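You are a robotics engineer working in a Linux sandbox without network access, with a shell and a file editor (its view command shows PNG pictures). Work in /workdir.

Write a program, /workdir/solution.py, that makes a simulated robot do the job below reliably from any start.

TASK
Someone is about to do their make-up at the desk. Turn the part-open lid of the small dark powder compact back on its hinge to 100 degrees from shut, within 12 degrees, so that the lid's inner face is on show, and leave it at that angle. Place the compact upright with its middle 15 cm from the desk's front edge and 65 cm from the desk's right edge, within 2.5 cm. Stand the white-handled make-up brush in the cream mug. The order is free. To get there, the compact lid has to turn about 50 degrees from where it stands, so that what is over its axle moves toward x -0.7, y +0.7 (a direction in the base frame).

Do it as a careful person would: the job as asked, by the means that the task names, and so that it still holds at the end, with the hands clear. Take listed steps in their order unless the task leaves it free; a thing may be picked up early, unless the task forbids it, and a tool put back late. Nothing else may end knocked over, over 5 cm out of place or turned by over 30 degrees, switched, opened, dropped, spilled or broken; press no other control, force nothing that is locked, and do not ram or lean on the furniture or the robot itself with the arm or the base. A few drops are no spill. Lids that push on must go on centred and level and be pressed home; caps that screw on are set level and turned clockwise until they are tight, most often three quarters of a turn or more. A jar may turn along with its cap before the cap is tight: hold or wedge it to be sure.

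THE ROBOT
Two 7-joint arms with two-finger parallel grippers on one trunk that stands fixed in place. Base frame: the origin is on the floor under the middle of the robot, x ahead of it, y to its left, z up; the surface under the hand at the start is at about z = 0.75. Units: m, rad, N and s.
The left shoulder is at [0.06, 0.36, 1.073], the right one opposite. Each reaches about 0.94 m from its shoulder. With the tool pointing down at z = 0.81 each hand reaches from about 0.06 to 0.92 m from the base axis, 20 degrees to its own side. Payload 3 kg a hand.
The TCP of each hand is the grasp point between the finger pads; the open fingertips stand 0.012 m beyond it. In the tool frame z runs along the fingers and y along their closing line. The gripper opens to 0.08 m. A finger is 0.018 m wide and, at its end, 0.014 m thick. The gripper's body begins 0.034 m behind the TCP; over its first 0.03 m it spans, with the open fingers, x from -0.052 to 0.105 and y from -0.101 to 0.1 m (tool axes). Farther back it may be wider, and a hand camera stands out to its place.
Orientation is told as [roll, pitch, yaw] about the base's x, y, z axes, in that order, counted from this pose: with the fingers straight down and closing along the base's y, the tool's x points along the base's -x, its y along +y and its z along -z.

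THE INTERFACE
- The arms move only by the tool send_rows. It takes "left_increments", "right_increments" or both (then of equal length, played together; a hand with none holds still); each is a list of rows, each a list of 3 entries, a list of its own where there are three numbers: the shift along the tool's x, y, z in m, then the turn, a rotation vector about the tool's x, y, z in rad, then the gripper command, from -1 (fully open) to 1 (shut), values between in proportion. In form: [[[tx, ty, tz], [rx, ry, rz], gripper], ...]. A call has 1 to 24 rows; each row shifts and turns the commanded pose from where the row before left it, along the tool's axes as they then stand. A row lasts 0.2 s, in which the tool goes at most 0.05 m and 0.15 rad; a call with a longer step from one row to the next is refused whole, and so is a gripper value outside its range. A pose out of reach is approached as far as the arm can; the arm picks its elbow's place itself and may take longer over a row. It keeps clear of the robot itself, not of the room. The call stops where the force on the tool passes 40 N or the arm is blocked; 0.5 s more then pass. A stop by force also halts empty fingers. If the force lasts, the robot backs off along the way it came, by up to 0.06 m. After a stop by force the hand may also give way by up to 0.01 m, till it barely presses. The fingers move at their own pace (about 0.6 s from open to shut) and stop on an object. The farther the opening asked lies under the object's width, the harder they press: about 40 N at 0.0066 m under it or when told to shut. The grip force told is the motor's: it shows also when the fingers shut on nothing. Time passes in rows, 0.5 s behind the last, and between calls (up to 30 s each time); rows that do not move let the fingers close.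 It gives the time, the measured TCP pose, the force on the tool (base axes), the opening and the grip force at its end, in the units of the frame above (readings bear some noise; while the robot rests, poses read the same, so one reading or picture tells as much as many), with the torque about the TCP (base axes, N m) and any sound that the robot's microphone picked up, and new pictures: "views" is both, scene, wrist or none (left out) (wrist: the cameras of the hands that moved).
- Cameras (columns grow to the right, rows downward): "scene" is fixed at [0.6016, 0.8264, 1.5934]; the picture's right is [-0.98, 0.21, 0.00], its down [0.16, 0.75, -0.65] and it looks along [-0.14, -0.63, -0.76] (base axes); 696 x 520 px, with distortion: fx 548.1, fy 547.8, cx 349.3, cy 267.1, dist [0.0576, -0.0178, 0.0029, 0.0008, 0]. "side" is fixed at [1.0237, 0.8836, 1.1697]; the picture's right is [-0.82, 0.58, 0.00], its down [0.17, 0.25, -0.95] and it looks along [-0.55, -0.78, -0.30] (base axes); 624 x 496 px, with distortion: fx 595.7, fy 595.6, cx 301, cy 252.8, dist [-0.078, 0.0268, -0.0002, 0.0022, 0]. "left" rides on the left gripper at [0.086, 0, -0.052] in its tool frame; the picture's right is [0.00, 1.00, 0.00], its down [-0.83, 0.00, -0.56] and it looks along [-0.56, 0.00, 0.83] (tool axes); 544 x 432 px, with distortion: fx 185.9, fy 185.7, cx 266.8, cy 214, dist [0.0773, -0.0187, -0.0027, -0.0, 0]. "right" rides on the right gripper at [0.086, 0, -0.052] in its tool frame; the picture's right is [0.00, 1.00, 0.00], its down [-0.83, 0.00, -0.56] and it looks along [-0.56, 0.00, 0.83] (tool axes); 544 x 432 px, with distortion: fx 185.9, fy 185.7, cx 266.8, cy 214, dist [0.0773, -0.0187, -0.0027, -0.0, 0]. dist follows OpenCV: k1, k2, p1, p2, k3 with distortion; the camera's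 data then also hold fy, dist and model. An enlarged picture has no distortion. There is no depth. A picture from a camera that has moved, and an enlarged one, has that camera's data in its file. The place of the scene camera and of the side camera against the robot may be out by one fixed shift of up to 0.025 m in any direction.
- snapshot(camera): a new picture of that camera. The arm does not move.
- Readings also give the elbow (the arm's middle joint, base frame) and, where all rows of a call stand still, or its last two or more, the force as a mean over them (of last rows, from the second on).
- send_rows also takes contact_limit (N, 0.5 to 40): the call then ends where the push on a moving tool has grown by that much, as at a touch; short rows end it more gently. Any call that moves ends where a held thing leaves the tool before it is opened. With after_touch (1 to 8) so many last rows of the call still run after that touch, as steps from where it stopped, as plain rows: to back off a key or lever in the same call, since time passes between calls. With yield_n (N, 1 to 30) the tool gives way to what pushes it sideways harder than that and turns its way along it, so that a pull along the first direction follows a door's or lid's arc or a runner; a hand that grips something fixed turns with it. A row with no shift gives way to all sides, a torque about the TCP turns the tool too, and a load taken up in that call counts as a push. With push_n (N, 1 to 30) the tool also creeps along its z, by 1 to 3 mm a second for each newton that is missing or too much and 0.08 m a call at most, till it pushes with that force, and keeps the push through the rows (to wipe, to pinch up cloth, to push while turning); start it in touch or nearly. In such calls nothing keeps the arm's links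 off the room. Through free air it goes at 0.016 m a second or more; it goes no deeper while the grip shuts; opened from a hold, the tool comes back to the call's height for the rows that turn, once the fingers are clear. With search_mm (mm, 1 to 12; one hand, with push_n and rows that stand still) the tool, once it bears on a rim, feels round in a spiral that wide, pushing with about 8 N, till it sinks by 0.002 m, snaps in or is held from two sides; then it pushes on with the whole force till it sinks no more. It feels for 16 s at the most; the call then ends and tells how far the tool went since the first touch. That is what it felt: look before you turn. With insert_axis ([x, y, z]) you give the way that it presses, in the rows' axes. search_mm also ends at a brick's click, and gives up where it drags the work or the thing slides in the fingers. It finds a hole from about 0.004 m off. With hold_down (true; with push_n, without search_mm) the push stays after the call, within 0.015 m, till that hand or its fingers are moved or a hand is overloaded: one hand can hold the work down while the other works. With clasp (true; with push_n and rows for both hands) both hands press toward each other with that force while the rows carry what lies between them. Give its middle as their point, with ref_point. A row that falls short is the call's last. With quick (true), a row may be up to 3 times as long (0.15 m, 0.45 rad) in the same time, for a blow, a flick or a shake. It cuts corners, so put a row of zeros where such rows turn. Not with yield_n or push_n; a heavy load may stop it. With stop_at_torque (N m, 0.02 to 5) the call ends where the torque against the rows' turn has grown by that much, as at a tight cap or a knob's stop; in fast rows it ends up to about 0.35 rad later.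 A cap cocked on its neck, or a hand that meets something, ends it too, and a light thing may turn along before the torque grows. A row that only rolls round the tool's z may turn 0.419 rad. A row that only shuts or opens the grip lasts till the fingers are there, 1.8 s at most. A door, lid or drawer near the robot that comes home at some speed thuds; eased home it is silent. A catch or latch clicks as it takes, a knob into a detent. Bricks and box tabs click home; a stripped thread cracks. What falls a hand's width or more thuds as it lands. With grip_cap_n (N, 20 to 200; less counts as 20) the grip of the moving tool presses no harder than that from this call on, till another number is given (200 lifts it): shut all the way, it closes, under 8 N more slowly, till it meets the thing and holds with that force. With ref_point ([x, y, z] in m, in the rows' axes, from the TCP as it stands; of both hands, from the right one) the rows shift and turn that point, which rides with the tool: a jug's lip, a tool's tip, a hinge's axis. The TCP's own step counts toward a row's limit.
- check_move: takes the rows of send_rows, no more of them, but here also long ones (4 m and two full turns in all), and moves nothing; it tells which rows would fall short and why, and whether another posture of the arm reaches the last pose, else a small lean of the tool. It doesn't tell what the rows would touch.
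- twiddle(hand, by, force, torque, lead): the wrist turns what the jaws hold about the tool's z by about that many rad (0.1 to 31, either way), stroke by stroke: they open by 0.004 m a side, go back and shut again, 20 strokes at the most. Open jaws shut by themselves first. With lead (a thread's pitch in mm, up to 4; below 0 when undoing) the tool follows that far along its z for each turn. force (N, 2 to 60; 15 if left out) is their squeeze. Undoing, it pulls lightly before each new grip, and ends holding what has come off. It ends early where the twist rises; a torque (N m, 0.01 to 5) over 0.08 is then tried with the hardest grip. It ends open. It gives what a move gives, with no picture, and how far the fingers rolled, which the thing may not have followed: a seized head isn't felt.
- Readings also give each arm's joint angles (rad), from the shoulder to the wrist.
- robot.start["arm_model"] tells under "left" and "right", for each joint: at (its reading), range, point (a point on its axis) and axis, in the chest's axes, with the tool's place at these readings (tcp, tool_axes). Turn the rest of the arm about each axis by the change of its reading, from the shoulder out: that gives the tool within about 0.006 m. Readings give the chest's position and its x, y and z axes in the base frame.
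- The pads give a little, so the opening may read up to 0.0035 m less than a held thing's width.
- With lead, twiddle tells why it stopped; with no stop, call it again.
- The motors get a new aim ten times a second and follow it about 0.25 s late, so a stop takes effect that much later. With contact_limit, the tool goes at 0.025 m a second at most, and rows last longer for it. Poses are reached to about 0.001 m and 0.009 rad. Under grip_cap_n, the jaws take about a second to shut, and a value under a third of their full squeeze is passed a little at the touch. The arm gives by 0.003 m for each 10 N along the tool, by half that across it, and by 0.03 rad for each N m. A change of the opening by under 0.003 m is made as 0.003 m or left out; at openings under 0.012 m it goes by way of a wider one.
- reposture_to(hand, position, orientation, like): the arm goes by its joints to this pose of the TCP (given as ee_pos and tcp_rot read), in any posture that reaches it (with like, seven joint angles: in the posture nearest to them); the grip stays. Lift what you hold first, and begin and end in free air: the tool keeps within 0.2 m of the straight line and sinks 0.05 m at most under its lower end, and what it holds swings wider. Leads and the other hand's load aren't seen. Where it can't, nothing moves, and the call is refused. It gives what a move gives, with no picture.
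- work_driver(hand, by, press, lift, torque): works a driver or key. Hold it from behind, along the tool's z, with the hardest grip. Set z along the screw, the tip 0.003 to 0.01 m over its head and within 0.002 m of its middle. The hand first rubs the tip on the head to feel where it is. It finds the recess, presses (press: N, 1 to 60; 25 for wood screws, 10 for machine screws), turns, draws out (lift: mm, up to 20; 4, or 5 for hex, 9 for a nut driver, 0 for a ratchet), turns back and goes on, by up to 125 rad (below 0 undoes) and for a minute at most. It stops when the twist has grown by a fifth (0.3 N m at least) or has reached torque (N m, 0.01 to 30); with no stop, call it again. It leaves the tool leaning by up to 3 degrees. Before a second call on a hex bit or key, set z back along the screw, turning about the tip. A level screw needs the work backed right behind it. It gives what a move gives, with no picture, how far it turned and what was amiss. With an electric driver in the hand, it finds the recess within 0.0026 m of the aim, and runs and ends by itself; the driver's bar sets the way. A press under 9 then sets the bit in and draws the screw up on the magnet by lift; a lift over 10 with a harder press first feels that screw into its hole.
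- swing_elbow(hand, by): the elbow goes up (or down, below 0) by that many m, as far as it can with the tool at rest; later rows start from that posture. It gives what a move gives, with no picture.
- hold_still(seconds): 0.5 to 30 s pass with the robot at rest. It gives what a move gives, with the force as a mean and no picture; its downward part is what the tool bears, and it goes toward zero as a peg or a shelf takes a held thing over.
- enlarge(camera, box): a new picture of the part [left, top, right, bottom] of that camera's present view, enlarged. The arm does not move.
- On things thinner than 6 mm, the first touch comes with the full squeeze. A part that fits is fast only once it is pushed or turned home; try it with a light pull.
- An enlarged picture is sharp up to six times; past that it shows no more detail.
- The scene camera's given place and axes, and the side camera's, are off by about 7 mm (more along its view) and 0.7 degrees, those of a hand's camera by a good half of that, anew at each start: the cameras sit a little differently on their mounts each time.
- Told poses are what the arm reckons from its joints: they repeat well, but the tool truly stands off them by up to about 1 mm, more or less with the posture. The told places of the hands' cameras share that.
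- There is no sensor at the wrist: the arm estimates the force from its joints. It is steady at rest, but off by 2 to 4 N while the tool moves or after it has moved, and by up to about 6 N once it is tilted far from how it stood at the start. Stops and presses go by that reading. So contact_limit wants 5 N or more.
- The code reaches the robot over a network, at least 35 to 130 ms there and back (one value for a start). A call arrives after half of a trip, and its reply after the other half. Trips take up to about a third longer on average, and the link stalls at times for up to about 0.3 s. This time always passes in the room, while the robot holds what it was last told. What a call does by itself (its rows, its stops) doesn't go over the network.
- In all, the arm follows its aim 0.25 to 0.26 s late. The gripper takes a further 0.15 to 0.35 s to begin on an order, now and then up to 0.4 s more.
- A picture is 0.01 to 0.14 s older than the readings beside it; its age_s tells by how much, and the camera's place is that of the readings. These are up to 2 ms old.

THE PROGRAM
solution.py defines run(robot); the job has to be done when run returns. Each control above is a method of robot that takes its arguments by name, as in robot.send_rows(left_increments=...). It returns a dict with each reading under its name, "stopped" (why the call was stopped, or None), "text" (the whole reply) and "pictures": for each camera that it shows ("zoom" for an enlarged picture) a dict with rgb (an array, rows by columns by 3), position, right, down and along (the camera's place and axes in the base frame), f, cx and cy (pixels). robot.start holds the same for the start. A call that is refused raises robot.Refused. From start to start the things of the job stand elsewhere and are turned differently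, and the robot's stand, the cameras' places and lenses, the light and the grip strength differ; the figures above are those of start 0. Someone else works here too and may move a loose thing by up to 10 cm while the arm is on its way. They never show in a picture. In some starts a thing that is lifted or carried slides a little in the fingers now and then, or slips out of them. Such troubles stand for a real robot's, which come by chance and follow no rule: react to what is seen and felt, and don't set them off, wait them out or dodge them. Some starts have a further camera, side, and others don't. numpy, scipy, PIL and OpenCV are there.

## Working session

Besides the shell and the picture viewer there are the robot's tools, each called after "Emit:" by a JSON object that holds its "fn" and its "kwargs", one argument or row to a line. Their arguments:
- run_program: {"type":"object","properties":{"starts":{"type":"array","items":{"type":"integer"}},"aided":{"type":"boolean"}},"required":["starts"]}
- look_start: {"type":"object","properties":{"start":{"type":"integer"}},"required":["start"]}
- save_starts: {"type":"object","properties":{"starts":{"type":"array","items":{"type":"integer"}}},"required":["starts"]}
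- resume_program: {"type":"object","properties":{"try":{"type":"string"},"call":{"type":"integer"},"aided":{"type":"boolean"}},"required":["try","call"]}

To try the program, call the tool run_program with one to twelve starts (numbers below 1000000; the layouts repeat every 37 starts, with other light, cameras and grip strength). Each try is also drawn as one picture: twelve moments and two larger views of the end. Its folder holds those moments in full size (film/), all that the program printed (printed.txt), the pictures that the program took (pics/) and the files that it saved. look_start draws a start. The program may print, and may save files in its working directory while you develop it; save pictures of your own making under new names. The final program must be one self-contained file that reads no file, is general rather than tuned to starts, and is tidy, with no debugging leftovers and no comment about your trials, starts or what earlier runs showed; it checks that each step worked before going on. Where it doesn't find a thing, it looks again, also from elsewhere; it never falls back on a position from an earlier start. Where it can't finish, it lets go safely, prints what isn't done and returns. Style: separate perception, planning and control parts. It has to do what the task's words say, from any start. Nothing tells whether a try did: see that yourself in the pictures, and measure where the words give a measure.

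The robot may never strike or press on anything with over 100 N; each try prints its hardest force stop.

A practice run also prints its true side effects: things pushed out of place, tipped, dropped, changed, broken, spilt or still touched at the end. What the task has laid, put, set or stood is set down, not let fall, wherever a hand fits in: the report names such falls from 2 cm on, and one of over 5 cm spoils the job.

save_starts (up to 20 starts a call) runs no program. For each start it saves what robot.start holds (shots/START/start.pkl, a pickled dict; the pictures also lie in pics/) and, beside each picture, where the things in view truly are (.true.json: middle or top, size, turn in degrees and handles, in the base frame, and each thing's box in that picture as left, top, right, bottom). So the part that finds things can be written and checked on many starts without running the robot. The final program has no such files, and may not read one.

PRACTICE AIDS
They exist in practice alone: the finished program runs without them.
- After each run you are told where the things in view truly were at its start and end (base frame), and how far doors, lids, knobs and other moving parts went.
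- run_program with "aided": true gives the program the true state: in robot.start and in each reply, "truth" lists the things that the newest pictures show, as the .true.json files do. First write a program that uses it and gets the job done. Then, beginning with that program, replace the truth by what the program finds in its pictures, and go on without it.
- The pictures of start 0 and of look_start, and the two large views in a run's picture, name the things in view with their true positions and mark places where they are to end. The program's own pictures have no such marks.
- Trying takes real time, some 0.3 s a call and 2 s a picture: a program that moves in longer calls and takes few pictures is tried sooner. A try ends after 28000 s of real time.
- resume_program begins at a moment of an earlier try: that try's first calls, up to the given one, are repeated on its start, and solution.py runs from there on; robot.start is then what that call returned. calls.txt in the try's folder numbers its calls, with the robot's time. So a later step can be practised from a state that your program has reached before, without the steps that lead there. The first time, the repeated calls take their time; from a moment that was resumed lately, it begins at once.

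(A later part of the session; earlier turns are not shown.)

Emit:
{"fn": "run_program", "kwargs": {
  "starts": [1,5],
  "aided": true
}}

```text
start 1: the program ran to its end; ended at 175 s after 132 calls; force stops 0; side effects: none; picture: runs/010_start1/film.png
truly, at the start (base frame, m): compact lid middle [0.73, -0.128, 0.791], turned to 49.9 degrees (shut 0.0, open 115.0); powder compact middle [0.721, -0.117, 0.757], turned -141.0 degrees; desk front top [0.62, -0.07, 0.75], turned -90.0 degrees; makeup brush middle [0.552, 0.183, 0.766], turned 123.0 degrees; mug middle [0.589, 0.337, 0.797], turned 174.0 degrees
truly, at the end (base frame, m): compact lid middle [0.662, -0.08, 0.794], turned to 100.6 degrees (shut 0.0, open 115.0); powder compact middle [0.632, -0.053, 0.757], turned -132.0 degrees; desk front top [0.62, -0.07, 0.75], turned -90.0 degrees; makeup brush middle [0.62, 0.337, 0.833], turned 23.0 degrees; mug middle [0.589, 0.337, 0.797], turned 174.0 degrees; bedside cabinet middle [1.148, -0.868, 0.25], turned -90.0 degrees; pocket tissue pack middle [0.868, 0.352, 0.761], turned 10.0 degrees; left desk drawer middle [0.69, 0.296, 0.649], slid to 0.0 (shut 0.0, open 0.35); right desk drawer middle [0.69, -0.353, 0.649], slid to 0.0 (shut 0.0, open 0.35); tissue middle [0.908, 0.179, 0.754], its own corners [[0.86, 0.279, 0.75], [0.829, 0.093, 0.754], [0.888, 0.162, 0.761], [0.997, 0.254, 0.751]], 85% lying open
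truly, parts that move: compact lid turns from 0 (shut) to 115 (open) degrees: 49.9 at the start, 49.8 to 100.6 on the way, 100.6 at the end; right desk drawer slides from 0 (shut) to 350 (open) mm: 0 at the start, 0 to 0 on the way, 0 at the end; left desk drawer slides from 0 (shut) to 350 (open) mm: 0 at the start, 0 to 0 on the way, 0 at the end; sprayer button slides from 0 (shut) to 4 (open) mm: -0 at the start, -0 to -0 on the way, -0 at the end
step stand_brush
   truth 25.0 makeup brush ((0.552, 0.183, 0.766), 123.0, 3, None)
   in hand grasped [-0.0232  0.0013  0.02  ] [ 0.935  0.023 -0.354] 0.0175
   truth 27.3 makeup brush ((0.552, 0.182, 0.876), 123.0, 3, None)
   in hand lifted [-0.0229  0.0011  0.0198] [ 0.937  0.019 -0.348] 0.0175
   truth 37.0 makeup brush ((0.62, 0.339, 0.953), 29.0, 75, None)
   in hand over [-0.0234  0.0007  0.02  ] [ 0.947  0.006 -0.323] 0.0175
   stopped: stopped in row 13 (left hand): the force on the tool changed by as much as was asked; the commanded pose now l
short 0.0003993040963092831
   truth 43.6 makeup brush ((0.621, 0.339, 0.843), 28.0, 75, None)
   in hand down [-0.0239  0.001   0.0198] [ 0.947  0.004 -0.322] 0.0175
   truth 47.5 makeup brush ((0.62, 0.337, 0.833), 23.0, 57, None)
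   in hand released [-0.033   0.0023  0.0889] [ 1.     0.025 -0.011] 0.0403
step turn_lid
turn_lid: the fingers closed to 0 mm
   truth 100.2 compact lid ((0.74, -0.172, 0.791), None, None, 49.9)
   truth 100.2 powder compact ((0.73, -0.162, 0.757), -136.0, 0, None)
step turn_lid
   truth 137.1 compact lid ((0.757, -0.191, 0.794), None, None, 100.5)
   truth 137.1 powder compact ((0.73, -0.162, 0.757), -137.0, 0, None)
step carry_compact
   stopped: stopped in row 3 (right hand): the force on the tool changed by as much as was asked; the commanded pose now l
   truth 174.6 compact lid ((0.662, -0.08, 0.794), None, None, 100.6)
   truth 174.6 powder compact ((0.632, -0.053, 0.757), -132.0, 0, None)

start 5: the program ran to its end; ended at 147 s after 105 calls; force stops 0; side effects: none; picture: runs/010_start5/film.png
truly, at the start (base frame, m): compact lid middle [0.776, -0.179, 0.791], turned to 49.9 degrees (shut 0.0, open 115.0); powder compact middle [0.789, -0.173, 0.757], turned 116.0 degrees; desk front top [0.67, -0.02, 0.75], turned -90.0 degrees; makeup brush middle [0.661, 0.286, 0.766], turned 80.0 degrees; mug middle [0.582, 0.132, 0.797], turned 178.0 degrees; bedside cabinet middle [1.198, -0.818, 0.25], turned -90.0 degrees
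truly, at the end (base frame, m): compact lid middle [0.655, -0.018, 0.794], turned to 100.3 degrees (shut 0.0, open 115.0); powder compact middle [0.691, 0.0, 0.757], turned 116.0 degrees; desk front top [0.67, -0.02, 0.75], turned -90.0 degrees; makeup brush middle [0.601, 0.143, 0.834], turned 90.0 degrees; mug middle [0.582, 0.132, 0.797], turned 178.0 degrees; bedside cabinet middle [1.198, -0.818, 0.25], turned -90.0 degrees; pocket tissue pack middle [0.918, 0.402, 0.761], turned 10.0 degrees; right desk drawer middle [0.74, -0.303, 0.649], slid to 0.0 (shut 0.0, open 0.35); tissue middle [0.958, 0.229, 0.754], its own corners [[0.91, 0.329, 0.75], [0.879, 0.143, 0.754], [0.938, 0.212, 0.761], [1.047, 0.304, 0.751]], 85% lying open
truly, parts that move: compact lid turns from 0 (shut) to 115 (open) degrees: 49.9 at the start, 49.9 to 100.3 on the way, 100.3 at the end; left desk drawer slides from 0 (shut) to 350 (open) mm: 0 at the start, 0 to 0 on the way, 0 at the end; right desk drawer slides from 0 (shut) to 350 (open) mm: 0 at the start, 0 to 0 on the way, 0 at the end; sprayer button slides from 0 (shut) to 4 (open) mm: -0 at the start, -0 to -0 on the way, -0 at the end; hand soap pump slides from 0 (shut) to 13 (open) mm: -0 at the start, -0 to -0 on the way, -0 at the end
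step stand_brush
   truth 25.8 makeup brush ((0.661, 0.286, 0.766), 80.0, 1, None)
   in hand grasped [-0.0249  0.0002  0.0119] [ 0.898 -0.002 -0.44 ] 0.0189
   truth 28.4 makeup brush ((0.661, 0.285, 0.876), 80.0, 1, None)
   in hand lifted [-0.0249 -0.0003  0.0128] [ 0.898  0.007 -0.44 ] 0.0189
   truth 35.6 makeup brush ((0.601, 0.145, 0.953), 89.0, 74, None)
   in hand over [-0.0243  0.0004  0.0127] [ 0.908  0.005 -0.419] 0.0189
   truth 35.6 makeup brush ((0.601, 0.144, 0.953), 89.0, 74, None)
   stopped: stopped in row 13 (left hand): the force on the tool changed by as much as was asked; the commanded pose now l
short 0.00038470165266513145
   truth 42.0 makeup brush ((0.601, 0.143, 0.843), 90.0, 73, None)
   in hand down [-0.0253 -0.0003  0.0124] [ 0.912  0.006 -0.411] 0.0189
   truth 46.5 makeup brush ((0.601, 0.143, 0.834), 90.0, 53, None)
   in hand released [-0.0318  0.0002  0.0836] [ 0.997  0.004 -0.075] 0.0399
step turn_lid
   truth 96.7 compact lid ((0.754, -0.19, 0.794), None, None, 99.9)
   truth 96.7 powder compact ((0.79, -0.173, 0.757), 116.0, 0, None)
step carry_compact
carry_compact: no grasp on the compact
step draw_compact
   truth 146.5 compact lid ((0.655, -0.018, 0.794), None, None, 100.3)
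   truth 146.5 powder compact ((0.691, 0.0, 0.757), 116.0, 0, None)
```

```bash
cd /workdir && ls && wc -l src/*.py aid.py dev.py && cat src/0_common.py src/1_perception.py aid.py dev.py build.sh
```

```text
__pycache__
aid.py
build.sh
dev.py
e1.py
e2.py
e3.py
e4.py
e5.py
e6.py
kit.py
mk.sh
mont.py
pics
runs
shots
solution.py
src
start0
tabul.py
tplan.py
v
  205 src/0_common.py
   35 src/1_perception.py
  426 src/2_planning.py
  335 src/3_control.py
   59 aid.py
   25 dev.py
 1085 total
"""Stand the make-up brush in the mug, open the powder compact and put it in its place.

The file has four parts: the shapes of the things, perception (pictures in, places out),
planning (places in, hand poses out) and control (which alone talks to the robot).
"""
from dataclasses import dataclass, replace
from itertools import product

import cv2
import numpy as np
from scipy.optimize import least_squares
from scipy.spatial.transform import Rotation

# ======================================================================================
# The job and the shapes of the things (m, rad)
# ======================================================================================

DESK_Z = 0.75
GOAL_FROM_FRONT, GOAL_FROM_RIGHT = 0.15, 0.65
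PLACE_AIM, PLACE_LIMIT = 0.010, 0.025
LID_GOAL = np.radians(100)
LID_AIM, LID_LIMIT = np.radians(6), np.radians(12)

COMPACT_HALF, COMPACT_CORNER = 0.031, 0.012
BASE_HEIGHT, LID_THICKNESS = 0.014, 0.0075

MUG_RADIUS, MUG_BORE, MUG_HEIGHT, MUG_FLOOR, MUG_HANDLE_REACH = 0.039, 0.035, 0.095, 0.007, 0.078

# Lengths along the brush count from the tip of its handle.
FERRULE_START, FERRULE_END, HEAD_MIDDLE, BRUSH_LENGTH = 0.091, 0.127, 0.153, 0.173
HANDLE_RADIUS, HEAD_RADIUS = 0.007, 0.0155
LYING_TIP_HEIGHT, LYING_PITCH = 0.004, np.radians(4)

UP = np.array([0.0, 0.0, 1.0])
SIDES = ("left", "right")


class Trouble(Exception):
    """A step cannot go on as planned."""


def unit(vector):
    return np.asarray(vector, float) / np.linalg.norm(vector)


def level(angle):
    """The horizontal unit vector with this heading."""
    return np.array([np.cos(angle), np.sin(angle), 0.0])


def wrap(angle):
    return (angle + np.pi) % (2 * np.pi) - np.pi


def turn(axis, angle):
    return Rotation.from_rotvec(np.asarray(axis) * angle).as_matrix()


def frame(z, x):
    """Axes (as columns) with this z, and with x as near to the given one as can be."""
    z = unit(z)
    x = unit(x - z * (x @ z))
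    return np.column_stack([x, np.cross(z, x), z])


@dataclass(frozen=True)
class Pose:
    point: np.ndarray
    axes: np.ndarray

    def shifted(self, offset):
        return Pose(self.point + offset, self.axes)

    def backed(self, distance):
        return self.shifted(-distance * self.axes[:, 2])

    def turned(self, centre, rotation):
        return Pose(centre + rotation @ (self.point - centre), rotation @ self.axes)

    def to_base(self, points):
        return self.point + points @ self.axes.T

    def to_local(self, points):
        return (points - self.point) @ self.axes


@dataclass(frozen=True)
class Desk:
    corner: np.ndarray      # front right corner of the top
    heading: float          # from the front edge toward the back

    def point(self, from_front, from_right):
        return self.corner + from_front * level(self.heading) + from_right * level(self.heading + np.pi / 2)

    def from_front(self, points):
        return (points - self.corner) @ level(self.heading)

    def from_right(self, points):
        return (points - self.corner) @ level(self.heading + np.pi / 2)

    @property
    def goal(self):
        return self.point(GOAL_FROM_FRONT, GOAL_FROM_RIGHT)


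@dataclass(frozen=True)
class Compact:
    x: float
    y: float
    heading: float          # from the hinge toward the clasp
    lid: float              # angle from shut

    @property
    def foot(self):
        return np.array([self.x, self.y, DESK_Z])

    @property
    def middle(self):
        return self.foot + 0.03 * UP

    @property
    def base_pose(self):
        return Pose(self.foot, frame(UP, level(self.heading)))

    @property
    def hinge(self):
        return self.foot - COMPACT_HALF * level(self.heading) + BASE_HEIGHT * UP

    @property
    def hinge_axis(self):
        """The lid opens by a positive turn about this."""
        return level(self.heading - np.pi / 2)

    @property
    def lid_pose(self):
        """At the middle of the lid's inner face, with x toward the clasp and z outward."""
        return self.base_pose.shifted(BASE_HEIGHT * UP).turned(self.hinge, turn(self.hinge_axis, self.lid))


@dataclass(frozen=True)
class Mug:
    x: float
    y: float
    handle: float = None    # heading of the handle, where it was seen

    @property
    def foot(self):
        return np.array([self.x, self.y, DESK_Z])

    @property
    def middle(self):
        return self.foot + MUG_HEIGHT / 2 * UP

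    @property
    def rim(self):
        return self.foot + MUG_HEIGHT * UP


@dataclass(frozen=True)
class Brush:
    tip: np.ndarray
    axis: np.ndarray        # from the handle's tip toward the bristles

    @classmethod
    def lying(cls, x, y, heading):
        """On the desk, with the start of the ferrule over (x, y)."""
        axis = np.cos(LYING_PITCH) * level(heading) + np.sin(LYING_PITCH) * UP
        tip = np.array([x, y, DESK_Z + LYING_TIP_HEIGHT]) - FERRULE_START * axis * [1, 1, 0]
        return cls(tip, axis)

    @classmethod
    def standing(cls, mug, heading):
        """At rest in the mug: the tip against the wall, the handle on the opposite rim."""
        tip = mug.foot + (MUG_FLOOR + 0.001) * UP - (MUG_BORE - 0.006) * level(heading)
        return cls(tip, unit(mug.rim + (MUG_BORE - 0.008) * level(heading) - tip))

    def at(self, length):
        return self.tip + np.multiply.outer(length, self.axis)

    @property
    def middle(self):
        return self.at(FERRULE_START)

    @property
    def heading(self):
        return np.arctan2(self.axis[1], self.axis[0])

    @property
    def stands(self):
        return self.axis[2] > 0.5


@dataclass(frozen=True)
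class World:
    desk: Desk
    compact: Compact = None
    mug: Mug = None
    brush: Brush = None


# The hand camera's place and its right, down and viewing directions, in the tool frame.
HAND_CAMERA = Pose(np.array([0.086, 0.0, -0.052]),
                   np.column_stack([[0, 1, 0], unit([-0.828, 0, -0.561]), unit([-0.561, 0, 0.828])]))


# ======================================================================================
# Perception
# ======================================================================================

class View:
    """A picture with the geometry of its camera; `shift` corrects the camera's place, in its own axes."""

    def __init__(self, picture, shift=(0.0, 0.0, 0.0)):
        self.rgb = picture["rgb"]
        axes = np.column_stack([unit(picture[key]) for key in ("right", "down", "along")])
        self.pose = Pose(np.array(picture["position"]) + axes @ shift, axes)
        self.focal = np.array([picture["f"], picture.get("fy", picture["f"])])
        self.centre = np.array([picture["cx"], picture["cy"]])
        self.distortion = np.array(picture.get("dist", np.zeros(5)), float)
        self.size = np.array(self.rgb.shape[1::-1])

    def project(self, points):
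        local = self.pose.to_local(points)
        x, y = np.moveaxis(np.clip(local[..., :2] / np.maximum(local[..., 2:], 1e-3), -1.9, 1.9), -1, 0) \
            if self.distortion.any() else np.moveaxis(local[..., :2] / np.maximum(local[..., 2:], 1e-3), -1, 0)
        k1, k2, p1, p2, _ = self.distortion
        r2 = x * x + y * y
        radial = 1 + k1 * np.minimum(r2, 3.2) + k2 * np.minimum(r2, 3.2) ** 2
        bent = [x * radial + 2 * p1 * x * y + p2 * (r2 + 2 * x * x), y * radial + p1 * (r2 + 2 * y * y) + 2 * p2 * x * y]
        return np.stack(bent, -1) * self.focal + self.centre

    def shows(self, points, border=0):
        pixels = self.project(points)
        return ((pixels >= border) & (pixels <= self.size - 1 - border)).all(-1)

    def scale(self, point):
        """Pixels per metre at this point."""
        return self.focal[0] / self.pose.to_local(point)[2]



# ---------------- practice only ----------------
import pickle as _pk
LOG=[]; TR={}
_call=Link.call
def _brief(t):
    return (tuple(t['centre']),t.get('yaw'),t.get('tilt'),t.get('now'))
def call(self,control,**a):
    r=_call(self,control,**a)
    if r.get('stopped'): print('   stopped:',r['stopped'][:110])
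    if control=='check_move' and 'every row' not in r['text']: print('   check:',r['text'][:260].replace('\n',' | '))
    if r.get('pictures'):
        for t in r.get('truth',[]):
            n=t['name']
            if n in('powder compact','compact lid','mug','makeup brush') and n in TR and _brief(t)!=_brief(TR[n]): print('   truth',self.readings['clock'],n,_brief(t))
            TR[n]=t
    return r
Link.call=call
def world_of(T):
    r=np.radians
    k=T['desk front']['top']; desk=Desk(np.array([k[0]-0.13,k[1]-0.63,0.75]),0.)
    c=T['powder compact']; comp=Compact(*c['centre'][:2],r(c['yaw']-90),r(T['compact lid']['now']))
    m=T['mug']; p=np.array(m['centre'])-0.019*level(r(m['yaw'])); mug=Mug(p[0],p[1],r(m['yaw']))
    b=T['makeup brush']; p=np.array(b['centre'])+0.0045*level(r(b['yaw'])); br=Brush.lying(p[0],p[1],r(b['yaw']))
    if b['tilt']>30: br=Brush.standing(mug,r(b['yaw']))
    return World(desk,comp,mug,br)
def log(job,tag,arm,view):
    if view is None: return
    rd=job.link.readings
    LOG.append(dict(tag=tag,side=arm.side,jpg=cv2.imencode('.png',view.rgb)[1],cam=dict(position=view.pose.point,right=view.pose.axes[:,0],down=view.pose.axes[:,1],along=view.pose.axes[:,2],f=view.focal[0],fy=view.focal[1],cx=view.centre[0],cy=view.centre[1],dist=view.distortion),truth=dict(TR),rd={k:v for k,v in rd.items() if k.startswith(('left_','right_','clock'))}))
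def survey(self):
    if not TR:
        for t in self.link.robot.start['truth']: TR[t['name']]=t
    x=0.56 if self.world.desk is None else self.world.desk.corner[0]+0.07
    for side,y in sorted((('left',0.27),('right',-0.33)),key=lambda s:-abs(self.arms[s[0]].pose.point[1]-s[1])):
        arm=self.arms[side]; self.travel(arm,survey_pose(x,y)); arm.open(OPEN_GAP)
    for arm in self.arms.values(): log(self,'survey',arm,arm.wide_view())
    self.world=w=world_of(TR)
    for n,rad in (('compact',0.07),('mug',0.1),('brush',0.13)):
        p=getattr(w,n).middle; arm=self.arms[nearer_first(p+[0,0.09,0])[0]]; log(self,'far '+n,arm,arm.close_view(p,rad))
def measure(self,arm,name):
    log(self,'look wide',arm,arm.wide_view())
    log(self,'look '+name,arm,arm.close_view(getattr(self.world,name).middle,0.07 if name=='compact' else 0.12))
    old=getattr(self.world,name).middle; self.world=world_of(TR)
    if np.linalg.norm(old-getattr(self.world,name).middle)>0.02: raise Trouble('moved before look')
def confirm(self,arm,name):
    log(self,'confirm '+name,arm,arm.close_view(getattr(self.world,name).middle,0.07))
    old=getattr(self.world,name).middle; self.world=world_of(TR)
    if np.linalg.norm(old-getattr(self.world,name).middle)>0.005: raise Trouble('moved before confirm')
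def watch_grip(self,arm,tag):
    log(self,'grip '+tag,arm,arm.wide_view()); b=TR['makeup brush']; y,t=np.radians([b['yaw'],b['tilt']])
    print('   in hand',tag,arm.pose.to_local(np.array(b['centre'])).round(4),((np.cos(t)*level(y)+np.sin(t)*UP)@arm.pose.axes).round(3),arm.gap)
    if tag in('over','down'):
        o=self.other(arm); log(self,'watch '+tag,o,o.close_view(self.world.mug.rim+[0,0,0.04 if tag=='over' else 0],0.14))
Job.survey=survey; Job.measure=measure; Job.confirm=confirm; Job.watch_grip=watch_grip
_run=run
def run(robot):
    try: _run(robot)
    finally: _pk.dump(LOG,open('log.pkl','wb'))
import json,glob,pickle,os,time,sys
import numpy as np
def load(parts=('0_common','1_perception','2_planning','3_control')):
    import types
    m=types.ModuleType('sol'); sys.modules['sol']=m
    for p in parts:
        f=f'/workdir/src/{p}.py'
        if os.path.exists(f): exec(compile(open(f).read(),f,'exec'),m.__dict__)
    return m
S=load()
def world_of(T):
    r=np.radians
    k=T['desk front']['top']; desk=S.Desk(np.array([k[0]-0.13,k[1]-0.63,0.75]),0.)
    c=T['powder compact']; comp=S.Compact(*c['centre'][:2],r(c['yaw']-90),r(T['compact lid']['now']))
    m=T['mug']; p=np.array(m['centre'])-0.019*S.level(r(m['yaw'])); mug=S.Mug(p[0],p[1],r(m['yaw']))
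    b=T['makeup brush']; p=np.array(b['centre'])+0.0045*S.level(r(b['yaw'])); br=S.Brush.lying(p[0],p[1],r(b['yaw']))
    return S.World(desk,comp,mug,br)
def shot(s):
    d=pickle.load(open(f'/workdir/shots/{s}/start.pkl','rb')); T={}
    for f in glob.glob(f'/workdir/shots/{s}/pics/*.true.json'):
        for t in json.load(open(f))['things']: T[t['name']]=t
    return d,T
def chains_of(d):
    chest=S.Pose(np.array(d['chest position']),np.array(d['chest axes']).T)
    return {s:S.Chain(d['arm_model'][s],chest) for s in S.SIDES}
#!/bin/bash
cd /workdir; cat src/0_common.py src/1_perception.py src/2_planning.py src/3_control.py "$@" > solution.py; python3 -m py_compile solution.py
```

```bash
cd /workdir && cat src/2_planning.py
```

```text
# ======================================================================================
# Planning
# ======================================================================================

OPEN_GAP, BRUSH_GAP = 0.08, 0.04
FINGER_LIFT = 0.002         # fingertips over the desk at a grasp
GOOD_ROOM, LEAST_ROOM = 0.015, 0.006
GOOD_SLACK, LEAST_SLACK = 0.35, 0.08
TRAVEL_Z = DESK_Z + 0.24
APPROACH = 0.065
CARRY_LIFT = 0.012
# Away from the front the desk is crowded: (distance from the front edge, height kept free).
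CROWDED = ((0.33, 0.025), (0.47, 0.22))


class Chain:
    """Kinematics of one arm, for many postures at once."""

    def __init__(self, model, chest):
        self.rest = np.array(model["at"])
        self.low, self.high = np.array(model["range"]).T
        self.points = chest.to_base(np.array(model["point"]))
        self.axes = np.array([unit(axis) for axis in model["axis"]]) @ chest.axes.T
        self.tool = Pose(chest.to_base(np.array(model["tcp"])), chest.axes @ np.array(model["tool_axes"]).T)
        self.seeds = np.tile(self.rest, (3, 1))
        self.seeds[:, 6] = np.linspace(self.low[6], self.high[6], 7)[1::2]

    def forward(self, joints):
        rotation, shift = np.tile(np.eye(3), (len(joints), 1, 1)), np.zeros((len(joints), 3))
        axes, points = [], []
        for axis, point, angle in zip(self.axes, self.points, (joints - self.rest).T):
            axes.append(rotation @ axis)
            points.append(rotation @ point + shift)
            rotation = rotation @ Rotation.from_rotvec(np.outer(angle, axis)).as_matrix()
            shift = points[-1] - rotation @ point
        tcp = rotation @ self.tool.point + shift
        axes, points = np.stack(axes, 1), np.stack(points, 1)
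        jacobian = np.concatenate([np.cross(axes, tcp[:, None] - points), 0.3 * axes], 2).transpose(0, 2, 1)
        return tcp, rotation @ self.tool.axes, jacobian

    def solve(self, joints, poses, rounds):
        """Postures near the given ones for these poses, and their slack to the joints' ends (below 0: missed)."""
        points, axes = np.array([p.point for p in poses]), np.array([p.axes for p in poses])
        for _ in range(rounds):
            tcp, now, jacobian = self.forward(joints)
            twist = Rotation.from_matrix(axes @ now.transpose(0, 2, 1)).as_rotvec()
            error = np.hstack([points - tcp, 0.3 * twist])
            ease = 0.3 * (np.maximum(0, self.low + 0.5 - joints) - np.maximum(0, joints - self.high + 0.5))
            ease[:, 2] -= 0.15 * joints[:, 2]
            flipped = jacobian.transpose(0, 2, 1)
            rest = error[..., None] - jacobian @ ease[..., None]
            step = ease + (flipped @ np.linalg.solve(jacobian @ flipped + 4e-4 * np.eye(6), rest))[..., 0]
            step *= np.minimum(1, 0.4 / (np.abs(step).max(1, keepdims=True) + 1e-9))
            joints = np.clip(joints + step, self.low, self.high)
        slack = np.minimum(joints - self.low, self.high - joints).min(1)
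        slack = np.minimum(slack, joints[:, 3] - 0.65)      # a straight elbow has no reach in reserve
        return joints, np.where(np.linalg.norm(error, axis=1) < 0.01, slack, -1.0)

    def posture(self, pose):
        """The posture with the most slack for a pose."""
        joints, slack = self.solve(self.seeds, [pose] * len(self.seeds), 30)
        return joints[slack.argmax()]

    def slack(self, sequences):
        """For each sequence of poses, the least slack in the best winding of the wrist."""
        joints, least = np.tile(self.seeds, (len(sequences), 1)), np.inf
        for index, poses in enumerate(zip(*sequences)):
            joints, slack = self.solve(joints, [p for p in poses for _ in self.seeds], 12 if index else 30)
            least = np.minimum(least, slack)
        return least.reshape(len(sequences), -1).max(1)

    def follow(self, joints, path):
        """The slack at each pose of a path that begins in this posture."""
        joints, slacks = np.array([joints]), []
        for pose in path:
            joints, slack = self.solve(joints, [pose], 4)
            slacks.append(slack[0])
        return np.array(slacks)


def box_points(low, high, spacing=0.009):
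    """Points on the faces of a box."""
    ticks = [np.linspace(a, b, max(2, int(np.ceil((b - a) / spacing)) + 1)) for a, b in zip(low, high)]
    grid = np.stack(np.meshgrid(*ticks), -1).reshape(-1, 3)
    return grid[(np.isclose(grid, low) | np.isclose(grid, high)).any(1)]


def finger_points(gap):
    finger = np.vstack([box_points((-0.009, 0, -0.008), (0.009, 0.014, 0.012)),
                        box_points((-0.011, 0.004, -0.036), (0.011, 0.027, -0.016))]) + [0, gap / 2, 0]
    return np.vstack([finger, finger * [1, -1, 1]])


def body_points():
    camera = box_points((-0.014, -0.014, -0.014), (0.014, 0.014, 0.014)) @ HAND_CAMERA.axes.T + [0.087, 0, -0.069]
    wrist = [0.055 * level(a) - z * UP for a in np.arange(0, 6.2, 0.3) for z in np.arange(0.1, 0.27, 0.02)]
    return np.vstack([box_points((-0.024, -0.102, -0.14), (0.024, 0.102, -0.035), 0.012),
                      box_points((-0.053, -0.018, -0.084), (-0.028, 0.018, -0.046)),
                      np.linspace((0.025, 0, -0.1), (0.075, 0, -0.075), 6), camera, wrist])


BODY_POINTS = body_points()


def hand_points(gap):
    return np.vstack([BODY_POINTS, finger_points(gap)])


def brush_points(brush):
    lengths = np.linspace(0, BRUSH_LENGTH, 20)
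    radii = np.where(lengths > FERRULE_END, HEAD_RADIUS, HANDLE_RADIUS)[:, None]
    across = frame(brush.axis, unit([0.3, 0.5, 0.1]) + 0.01 * UP)
    return np.vstack([brush.at(lengths) + radii * (across @ level(a)) for a in np.arange(6) * np.pi / 3])


def compact_points(compact):
    h = COMPACT_HALF
    return np.vstack([compact.base_pose.to_base(box_points((-h, -h, 0), (h, h, BASE_HEIGHT))),
                      compact.lid_pose.to_base(box_points((-h, -h, 0), (h, h, LID_THICKNESS)))])


def box_distance(points, pose, low, high):
    local = pose.to_local(points)
    return np.linalg.norm(np.maximum(0, np.maximum(low - local, local - high)), axis=-1)


def post_distance(points, foot, radius, height):
    local = points - foot
    return np.hypot(np.maximum(0, np.hypot(local[:, 0], local[:, 1]) - radius), np.maximum(0, local[:, 2] - height))


def rod_distance(points, brush, start, end, radius):
    nearest = brush.at(np.clip((points - brush.tip) @ brush.axis, start, end))
    return np.linalg.norm(points - nearest, axis=-1) - radius


def room(world, points):
    """The least distance of these points from the things of the world and the crowded part of the desk."""
    gaps, height = [np.ones(1)], points[:, 2] - DESK_Z
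    if world.desk:
        gaps += [np.maximum(start - world.desk.from_front(points), height - top) for start, top in CROWDED]
    points = points[height < BRUSH_LENGTH + 0.05]
    if world.mug:
        mug = world.mug
        gaps.append(post_distance(points, mug.foot, MUG_RADIUS, MUG_HEIGHT))
        if mug.handle is None:
            gaps.append(post_distance(points, mug.foot, MUG_HANDLE_REACH, MUG_HEIGHT - 0.008))
        else:
            pose = Pose(mug.foot, frame(UP, level(mug.handle)))
            gaps.append(box_distance(points, pose, (0, -0.012, 0), (MUG_HANDLE_REACH, 0.012, MUG_HEIGHT - 0.008)))
    if world.compact:
        h = COMPACT_HALF
        gaps.append(box_distance(points, world.compact.base_pose, (-h, -h, 0), (h, h, BASE_HEIGHT)))
        gaps.append(box_distance(points, world.compact.lid_pose, (-h, -h, -0.003), (h + 0.002, h, LID_THICKNESS)))
    if world.brush:
        gaps.append(rod_distance(points, world.brush, 0, FERRULE_END, HANDLE_RADIUS + 0.002))
        gaps.append(rod_distance(points, world.brush, FERRULE_END + 0.01, HEAD_MIDDLE + 0.005, HEAD_RADIUS + 0.004))
    return min(gap.min(initial=1.0) for gap in gaps)


def swept(path, points):
    return np.vstack([pose.to_base(points) for pose in path])


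def hand_room(world, path, gap, load=None):
    """Room along a path for the hand and its load (points in the tool frame); the hand's body also clears the desk."""
    points = hand_points(gap) if load is None else np.vstack([hand_points(gap), load])
    return min(room(world, swept(path, points)), swept(path, BODY_POINTS)[:, 2].min() - DESK_Z)


def blend(start, end, step=0.04, angle=0.12, long_way=False):
    """Poses on a straight line from start (left out) to end; long_way turns the other way round the vertical."""
    quaternion = Rotation.from_matrix(end.axes @ start.axes.T).as_quat()
    spin = wrap(2 * np.arctan2(quaternion[2], quaternion[3]))
    if long_way:
        spin -= np.copysign(2 * np.pi, spin)
    lean = Rotation.from_matrix(start.axes.T @ turn(UP, -spin) @ end.axes).as_rotvec()
    shift = end.point - start.point
    count = int(max(np.linalg.norm(shift) / step, (abs(spin) + np.linalg.norm(lean)) / angle)) + 1
    return [Pose(start.point + part * shift, turn(UP, part * spin) @ start.axes @ turn(lean, part))
            for part in np.arange(1, count + 1) / count]


def through(poses, step=0.02, angle=0.12):
    """A fine path through these poses, the first one included."""
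    return [poses[0]] + [pose for a, b in zip(poses, poses[1:]) for pose in blend(a, b, step, angle)]


def raised(pose, height):
    return pose.shifted(max(0.0, height - pose.point[2]) * UP)


def plan_routes(world, chain, joints, start, end, gap, load=None, step=0.04):
    """Clear paths from start to end that the joints allow, the best first."""
    def lowest(path):
        return swept(path, hand_points(gap) if load is None else load)[:, 2].min()

    wanted = min(GOOD_ROOM, hand_room(world, [start, end], gap, load)) - 0.002
    floor = min(DESK_Z + 0.01, lowest([start, end])) - 0.002
    routes = []
    for long_way in (False, True):
        for height in (0.0, TRAVEL_Z - 0.1, TRAVEL_Z, TRAVEL_Z + 0.08):
            above, over = raised(start, height), raised(end, height)
            path = blend(start, above, step) + blend(above, over, step, long_way=long_way) + blend(over, end, step)
            if hand_room(world, path, gap, load) >= wanted and lowest(path) >= floor:
                slacks = chain.follow(joints, path)
                ease = min(slacks[-1], GOOD_SLACK) if slacks.min() >= 0 else -1.0
                routes.append((ease - 0.002 * len(path), path))
                break
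    return [path for _, path in sorted(routes, key=lambda route: -route[0])]


@dataclass(frozen=True)
class Option:
    cost: float
    sides: tuple            # the arms that may do it, the preferred one first
    poses: list
    gap: float              # opening of the fingers on the way

    @property
    def side(self):
        return self.sides[0]


def choose(chains, options, room_of, count=4):
    """The best few of the options that have room and are in reach, each with one arm chosen."""
    chosen, waiting = [], sorted(options, key=lambda option: option.cost)
    while waiting and (len(chosen) < count or waiting[0].cost < chosen[count - 1].cost):
        batch, waiting = [(option, room_of(option)) for option in waiting[:12]], waiting[12:]
        for side, chain in chains.items():
            own = [(option, free) for option, free in batch if side in option.sides and free >= LEAST_ROOM]
            for (option, free), slack in zip(own, chain.slack([option.poses for option, _ in own]) if own else []):
                if slack >= LEAST_SLACK:
                    extra = 0.7 * option.sides.index(side) + 150 * max(0, GOOD_ROOM - free) + 4 * max(0, GOOD_SLACK - slack)
                    chosen.append(replace(option, cost=option.cost + extra, sides=(side,)))
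        chosen.sort(key=lambda option: option.cost)
    return chosen[:count]


def nearer_first(point):
    return SIDES if point[1] > 0.06 else SIDES[::-1]


def camera_pose(place, target, heading):
    """The tool pose that puts the hand camera at place, aimed at target, with the fingers toward heading."""
    down, _, along = frame(target - place, level(heading)).T
    axes = np.column_stack([np.cross(down, along), down, along]) @ HAND_CAMERA.axes.T
    return Pose(place - axes @ HAND_CAMERA.point, axes)


def survey_pose(x, y):
    return camera_pose(np.array([x, y, DESK_Z + 0.40]), np.array([x + 0.08, y, DESK_Z]), 0.0)


def watch_pose(side, target):
    """Well to that hand's own side of the target, looking across at it."""
    sign = 1 if side == "left" else -1
    place = np.array([0.5, sign * np.clip(sign * target[1] + 0.45, 0.05, 0.62), DESK_Z + 0.36])
    return camera_pose(place, target + [0, 0, 0.03], -sign * np.pi / 2)


def plan_look(world, chains, side, target, outward):
    """Upright poses with the camera close above the target, at best on its `outward` side."""
    options = []
    for swing, height in product(np.radians([0, 30, -30, 60, -60, 90, -90, 135, -135, 180]), (0.17, 0.22)):
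        away = level(np.arctan2(outward[1], outward[0]) + swing)
        point = np.array([target[0], target[1], DESK_Z + height]) - 0.02 * away
        options.append(Option(abs(swing) + 10 * height, (side,), [Pose(point, frame(-UP, away))], OPEN_GAP))
    return choose(chains, options, lambda option: hand_room(world, option.poses, OPEN_GAP) - 0.01)


def on_desk(pose, gap):
    """The pose moved up or down so that its fingertips just clear the desk."""
    return pose.shifted((DESK_Z + FINGER_LIFT - pose.to_base(finger_points(gap))[:, 2].min()) * UP)


def brush_grasp(brush, length, tilt, roll, flip=1):
    """Fingers across the lying brush, the hand tilted toward the bristles; with flip 1 the camera is over them."""
    ahead = level(brush.heading)
    axes = turn(ahead, roll) @ frame(-np.cos(tilt) * UP - np.sin(tilt) * ahead, flip * ahead)
    pose = on_desk(Pose(brush.at(length), axes), BRUSH_GAP)
    return pose.shifted(np.cross(ahead, UP) * np.tan(roll) * (pose.point[2] - brush.at(length)[2]))


def in_tool(pose, brush):
    return Brush(pose.to_local(brush.tip), brush.axis @ pose.axes)


def plan_insertion(world, chains, side, held):
    """Poses (over the mug, tip on its floor, backed off) for a brush that lies as `held` in the tool frame."""
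    mug, options = world.mug, []
    others = [world.desk.goal] + ([world.compact.foot] if world.compact else [])
    for heading, lean in product(np.arange(16) * np.pi / 8, np.radians([12, 15])):
        axis = np.cos(lean) * UP + np.sin(lean) * level(heading)
        axes = frame(axis, level(heading)) @ frame(held.axis, UP).T
        down = Pose(mug.foot + MUG_FLOOR * UP - axes @ held.tip, axes)
        head = Brush.standing(mug, heading).at(HEAD_MIDDLE)
        crowding = sum(max(0.0, 0.2 - np.linalg.norm((head - other)[:2])) for other in others)
        poses = [down.shifted((MUG_HEIGHT + 0.015) * UP), down, down.backed(APPROACH)]
        options.append(Option(10 * crowding + lean, (side,), poses, BRUSH_GAP))
    bare = replace(world, brush=None)
    return choose(chains, options, lambda option: hand_room(bare, through(option.poses), BRUSH_GAP) + 0.004)


def plan_brush_pick(world, chains):
    """Grasps (above, on the brush, lifted) from which the same hand can stand the brush in the mug."""
    brush, options = world.brush, []
    for tilt, roll in product(np.radians([25, 18]), np.radians([0, 10, -10, 20, -20])):
        grasp = brush_grasp(brush, 0.114, tilt, roll)
        poses = [grasp.shifted(APPROACH * UP), grasp, grasp.shifted(0.11 * UP)]
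        options.append(Option(3 * abs(roll) - 3 * tilt, nearer_first(world.mug.foot), poses, BRUSH_GAP))
    bare = replace(world, brush=None)
    for plan in choose(chains, options, lambda option: hand_room(bare, through(option.poses[1:], 0.03), BRUSH_GAP), 8):
        if plan_insertion(world, chains, plan.side, in_tool(plan.poses[1], brush)):
            yield plan


def free_places(world, size):
    """Points of the desk's front strip, the roomiest and most central first."""
    places = [world.desk.point(depth, along) for depth in (0.11, 0.16) for along in np.arange(0.35, 1.05, 0.05)]
    return sorted(places, key=lambda p: 0.25 * abs(p[1]) - min(size, room(world, (p + 0.03 * UP)[None])))


def plan_brush_lay(world, chains, side, held):
    """Poses (above, down, above) that lay a held brush where it is easy to pick up."""
    bare, options = replace(world, brush=None), []
    for rank, place in enumerate(free_places(bare, 0.17)[:5]):
        for heading in np.arange(8) * np.pi / 4:
            brush = Brush.lying(place[0], place[1], heading)
            regrasp = brush_grasp(brush, 0.114, np.radians(25), 0.0)
            if min(hand_room(bare, [regrasp], BRUSH_GAP), room(bare, brush_points(brush)) - 0.01) < GOOD_ROOM:
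                continue
            axes = frame(brush.axis, -UP) @ frame(held.axis, UP).T
            down = Pose(brush.tip - axes @ held.tip, axes)
            down = raised(down, on_desk(down, BRUSH_GAP).point[2])
            reach = max(0.0, GOOD_SLACK - chains[nearer_first(world.mug.foot)[0]].slack([[regrasp]])[0])
            poses = [down.shifted(0.11 * UP), down, down.shifted(APPROACH * UP)]
            options.append(Option(0.1 * rank + 4 * reach, (side,), poses, BRUSH_GAP))
    return choose(chains, options, lambda option: hand_room(bare, through(option.poses[:2], 0.03), BRUSH_GAP))


def plan_brush_shift(world, chains):
    """Any grasp (above, on the brush, lifted) that gets the brush out of a tight or far place."""
    brush, options = world.brush, []
    for length, tilt, flip in product((0.1, 0.075, 0.05, 0.025), np.radians([0, -20, 15]), (1, -1)):
        grasp = brush_grasp(brush, length, tilt, 0.0, flip)
        poses = [grasp.shifted(APPROACH * UP), grasp, grasp.shifted(0.11 * UP)]
        options.append(Option(10 * (0.1 - length) + abs(tilt), nearer_first(brush.middle), poses, BRUSH_GAP))
    bare = replace(world, brush=None)
    return choose(chains, options, lambda option: hand_room(bare, through(option.poses[1:], 0.03), BRUSH_GAP))


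def lid_grasp(compact, offset, flip):
    """Fingers on the lid's side edges; the hand is `offset` further round the hinge than the lid itself."""
    lid = compact.lid_pose
    axes = turn(compact.hinge_axis, offset) @ frame(-lid.axes[:, 0], -flip * lid.axes[:, 2])
    return Pose(lid.to_base(np.array([0.012, 0, LID_THICKNESS / 2])), axes)


def lid_pinch(compact, swing, flip):
    """Fingers on the lid's two faces, for where the hand has no room along the hinge."""
    lid = compact.lid_pose
    axes = turn(lid.axes[:, 2], swing) @ frame(-lid.axes[:, 0], flip * lid.axes[:, 1])
    return Pose(lid.to_base(np.array([0.014, 0, LID_THICKNESS / 2])), axes)


def base_grasp(compact, tilt, flip):
    """Fingers on the base's sides, the hand tilted away from the open lid."""
    ahead = level(compact.heading)
    axes = frame(-np.cos(tilt) * UP - np.sin(tilt) * ahead, flip * ahead)
    return on_desk(Pose(compact.foot + 0.008 * ahead, axes), OPEN_GAP)


def plan_lid(world, chains):
    """Poses (backed off, on the lid, half way, at the goal angle, backed off) that turn the lid on its hinge."""
    compact, options = world.compact, []
    sweep = LID_GOAL - compact.lid
    for offset, flip in product(np.radians([-22, -10, 2, 14, 26, 38, 48]), (1, -1)):
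        grasp = lid_grasp(compact, offset, flip)
        arc = [grasp.turned(compact.hinge, turn(compact.hinge_axis, part * sweep)) for part in (0, 0.5, 1)]
        lean = abs(compact.lid + sweep / 2 + offset - np.pi / 2)
        poses = [grasp.backed(APPROACH)] + arc + [arc[-1].backed(APPROACH)]
        options.append(Option(1.5 * lean - 0.1 * flip, nearer_first(compact.foot), poses, OPEN_GAP))
    bare = replace(world, compact=None)
    return choose(chains, options, lambda option: hand_room(bare, through(option.poses), OPEN_GAP))


def plan_compact_move(world, chains, grasps, lifts):
    """Poses (backed off, grasp, lifted, over the goal, down, backed off) for grasps given as (cost, pose, gap)."""
    compact, options = world.compact, []
    bare, alone = replace(world, compact=None), replace(world, mug=None, brush=None)
    for cost, grasp, gap in grasps:
        own = room(alone, grasp.to_base(BODY_POINTS)) + 0.004
        if min(own, hand_room(bare, [grasp], gap)) < LEAST_ROOM:
            continue
        for spin, lift in product(np.radians([0, 30, -30, 60, -60, 90, -90, 125, -125]), lifts):
            down = grasp.turned(compact.foot, turn(UP, spin)).shifted(world.desk.goal - compact.foot)
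            carry = [grasp, grasp.shifted(lift * UP), down.shifted(lift * UP), down]
            options.append(Option(cost + 0.6 * abs(spin) + 20 * lift, nearer_first(compact.foot),
                                  [grasp.backed(APPROACH)] + carry + [down.backed(APPROACH)], gap))

    def room_of(option):
        load = option.poses[1].to_local(compact_points(compact))
        free = hand_room(bare, through(option.poses, 0.03, 0.25), option.gap)
        return min(free, room(replace(bare, desk=None), swept(through(option.poses[1:5]), load)))

    return choose(chains, options, room_of)


def plan_carry(world, chains):
    """Lift the open compact by its base and set it down at the goal."""
    grasps = [(abs(tilt - 0.38) - 0.1 * flip, base_grasp(world.compact, tilt, flip), OPEN_GAP)
              for tilt, flip in product(np.radians([12, 22, 32]), (1, -1))]
    return plan_compact_move(world, chains, grasps, (CARRY_LIFT, 0.2))


def plan_draw(world, chains):
    """Draw the compact over the desk by its lid, for where its base is out of reach or hemmed in."""
    compact = world.compact
    grasps = [(abs(lean), lid_grasp(compact, np.pi / 2 - compact.lid + lean, flip), OPEN_GAP)
              for lean, flip in product(np.radians([0, -22, 22]), (1, -1))]
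    grasps += [(2 + abs(swing), lid_pinch(compact, swing, flip), BRUSH_GAP)
               for swing, flip in product(np.radians([0, -25, 25]), (1, -1))]
    return plan_compact_move(world, chains, grasps, (0.0,))
```

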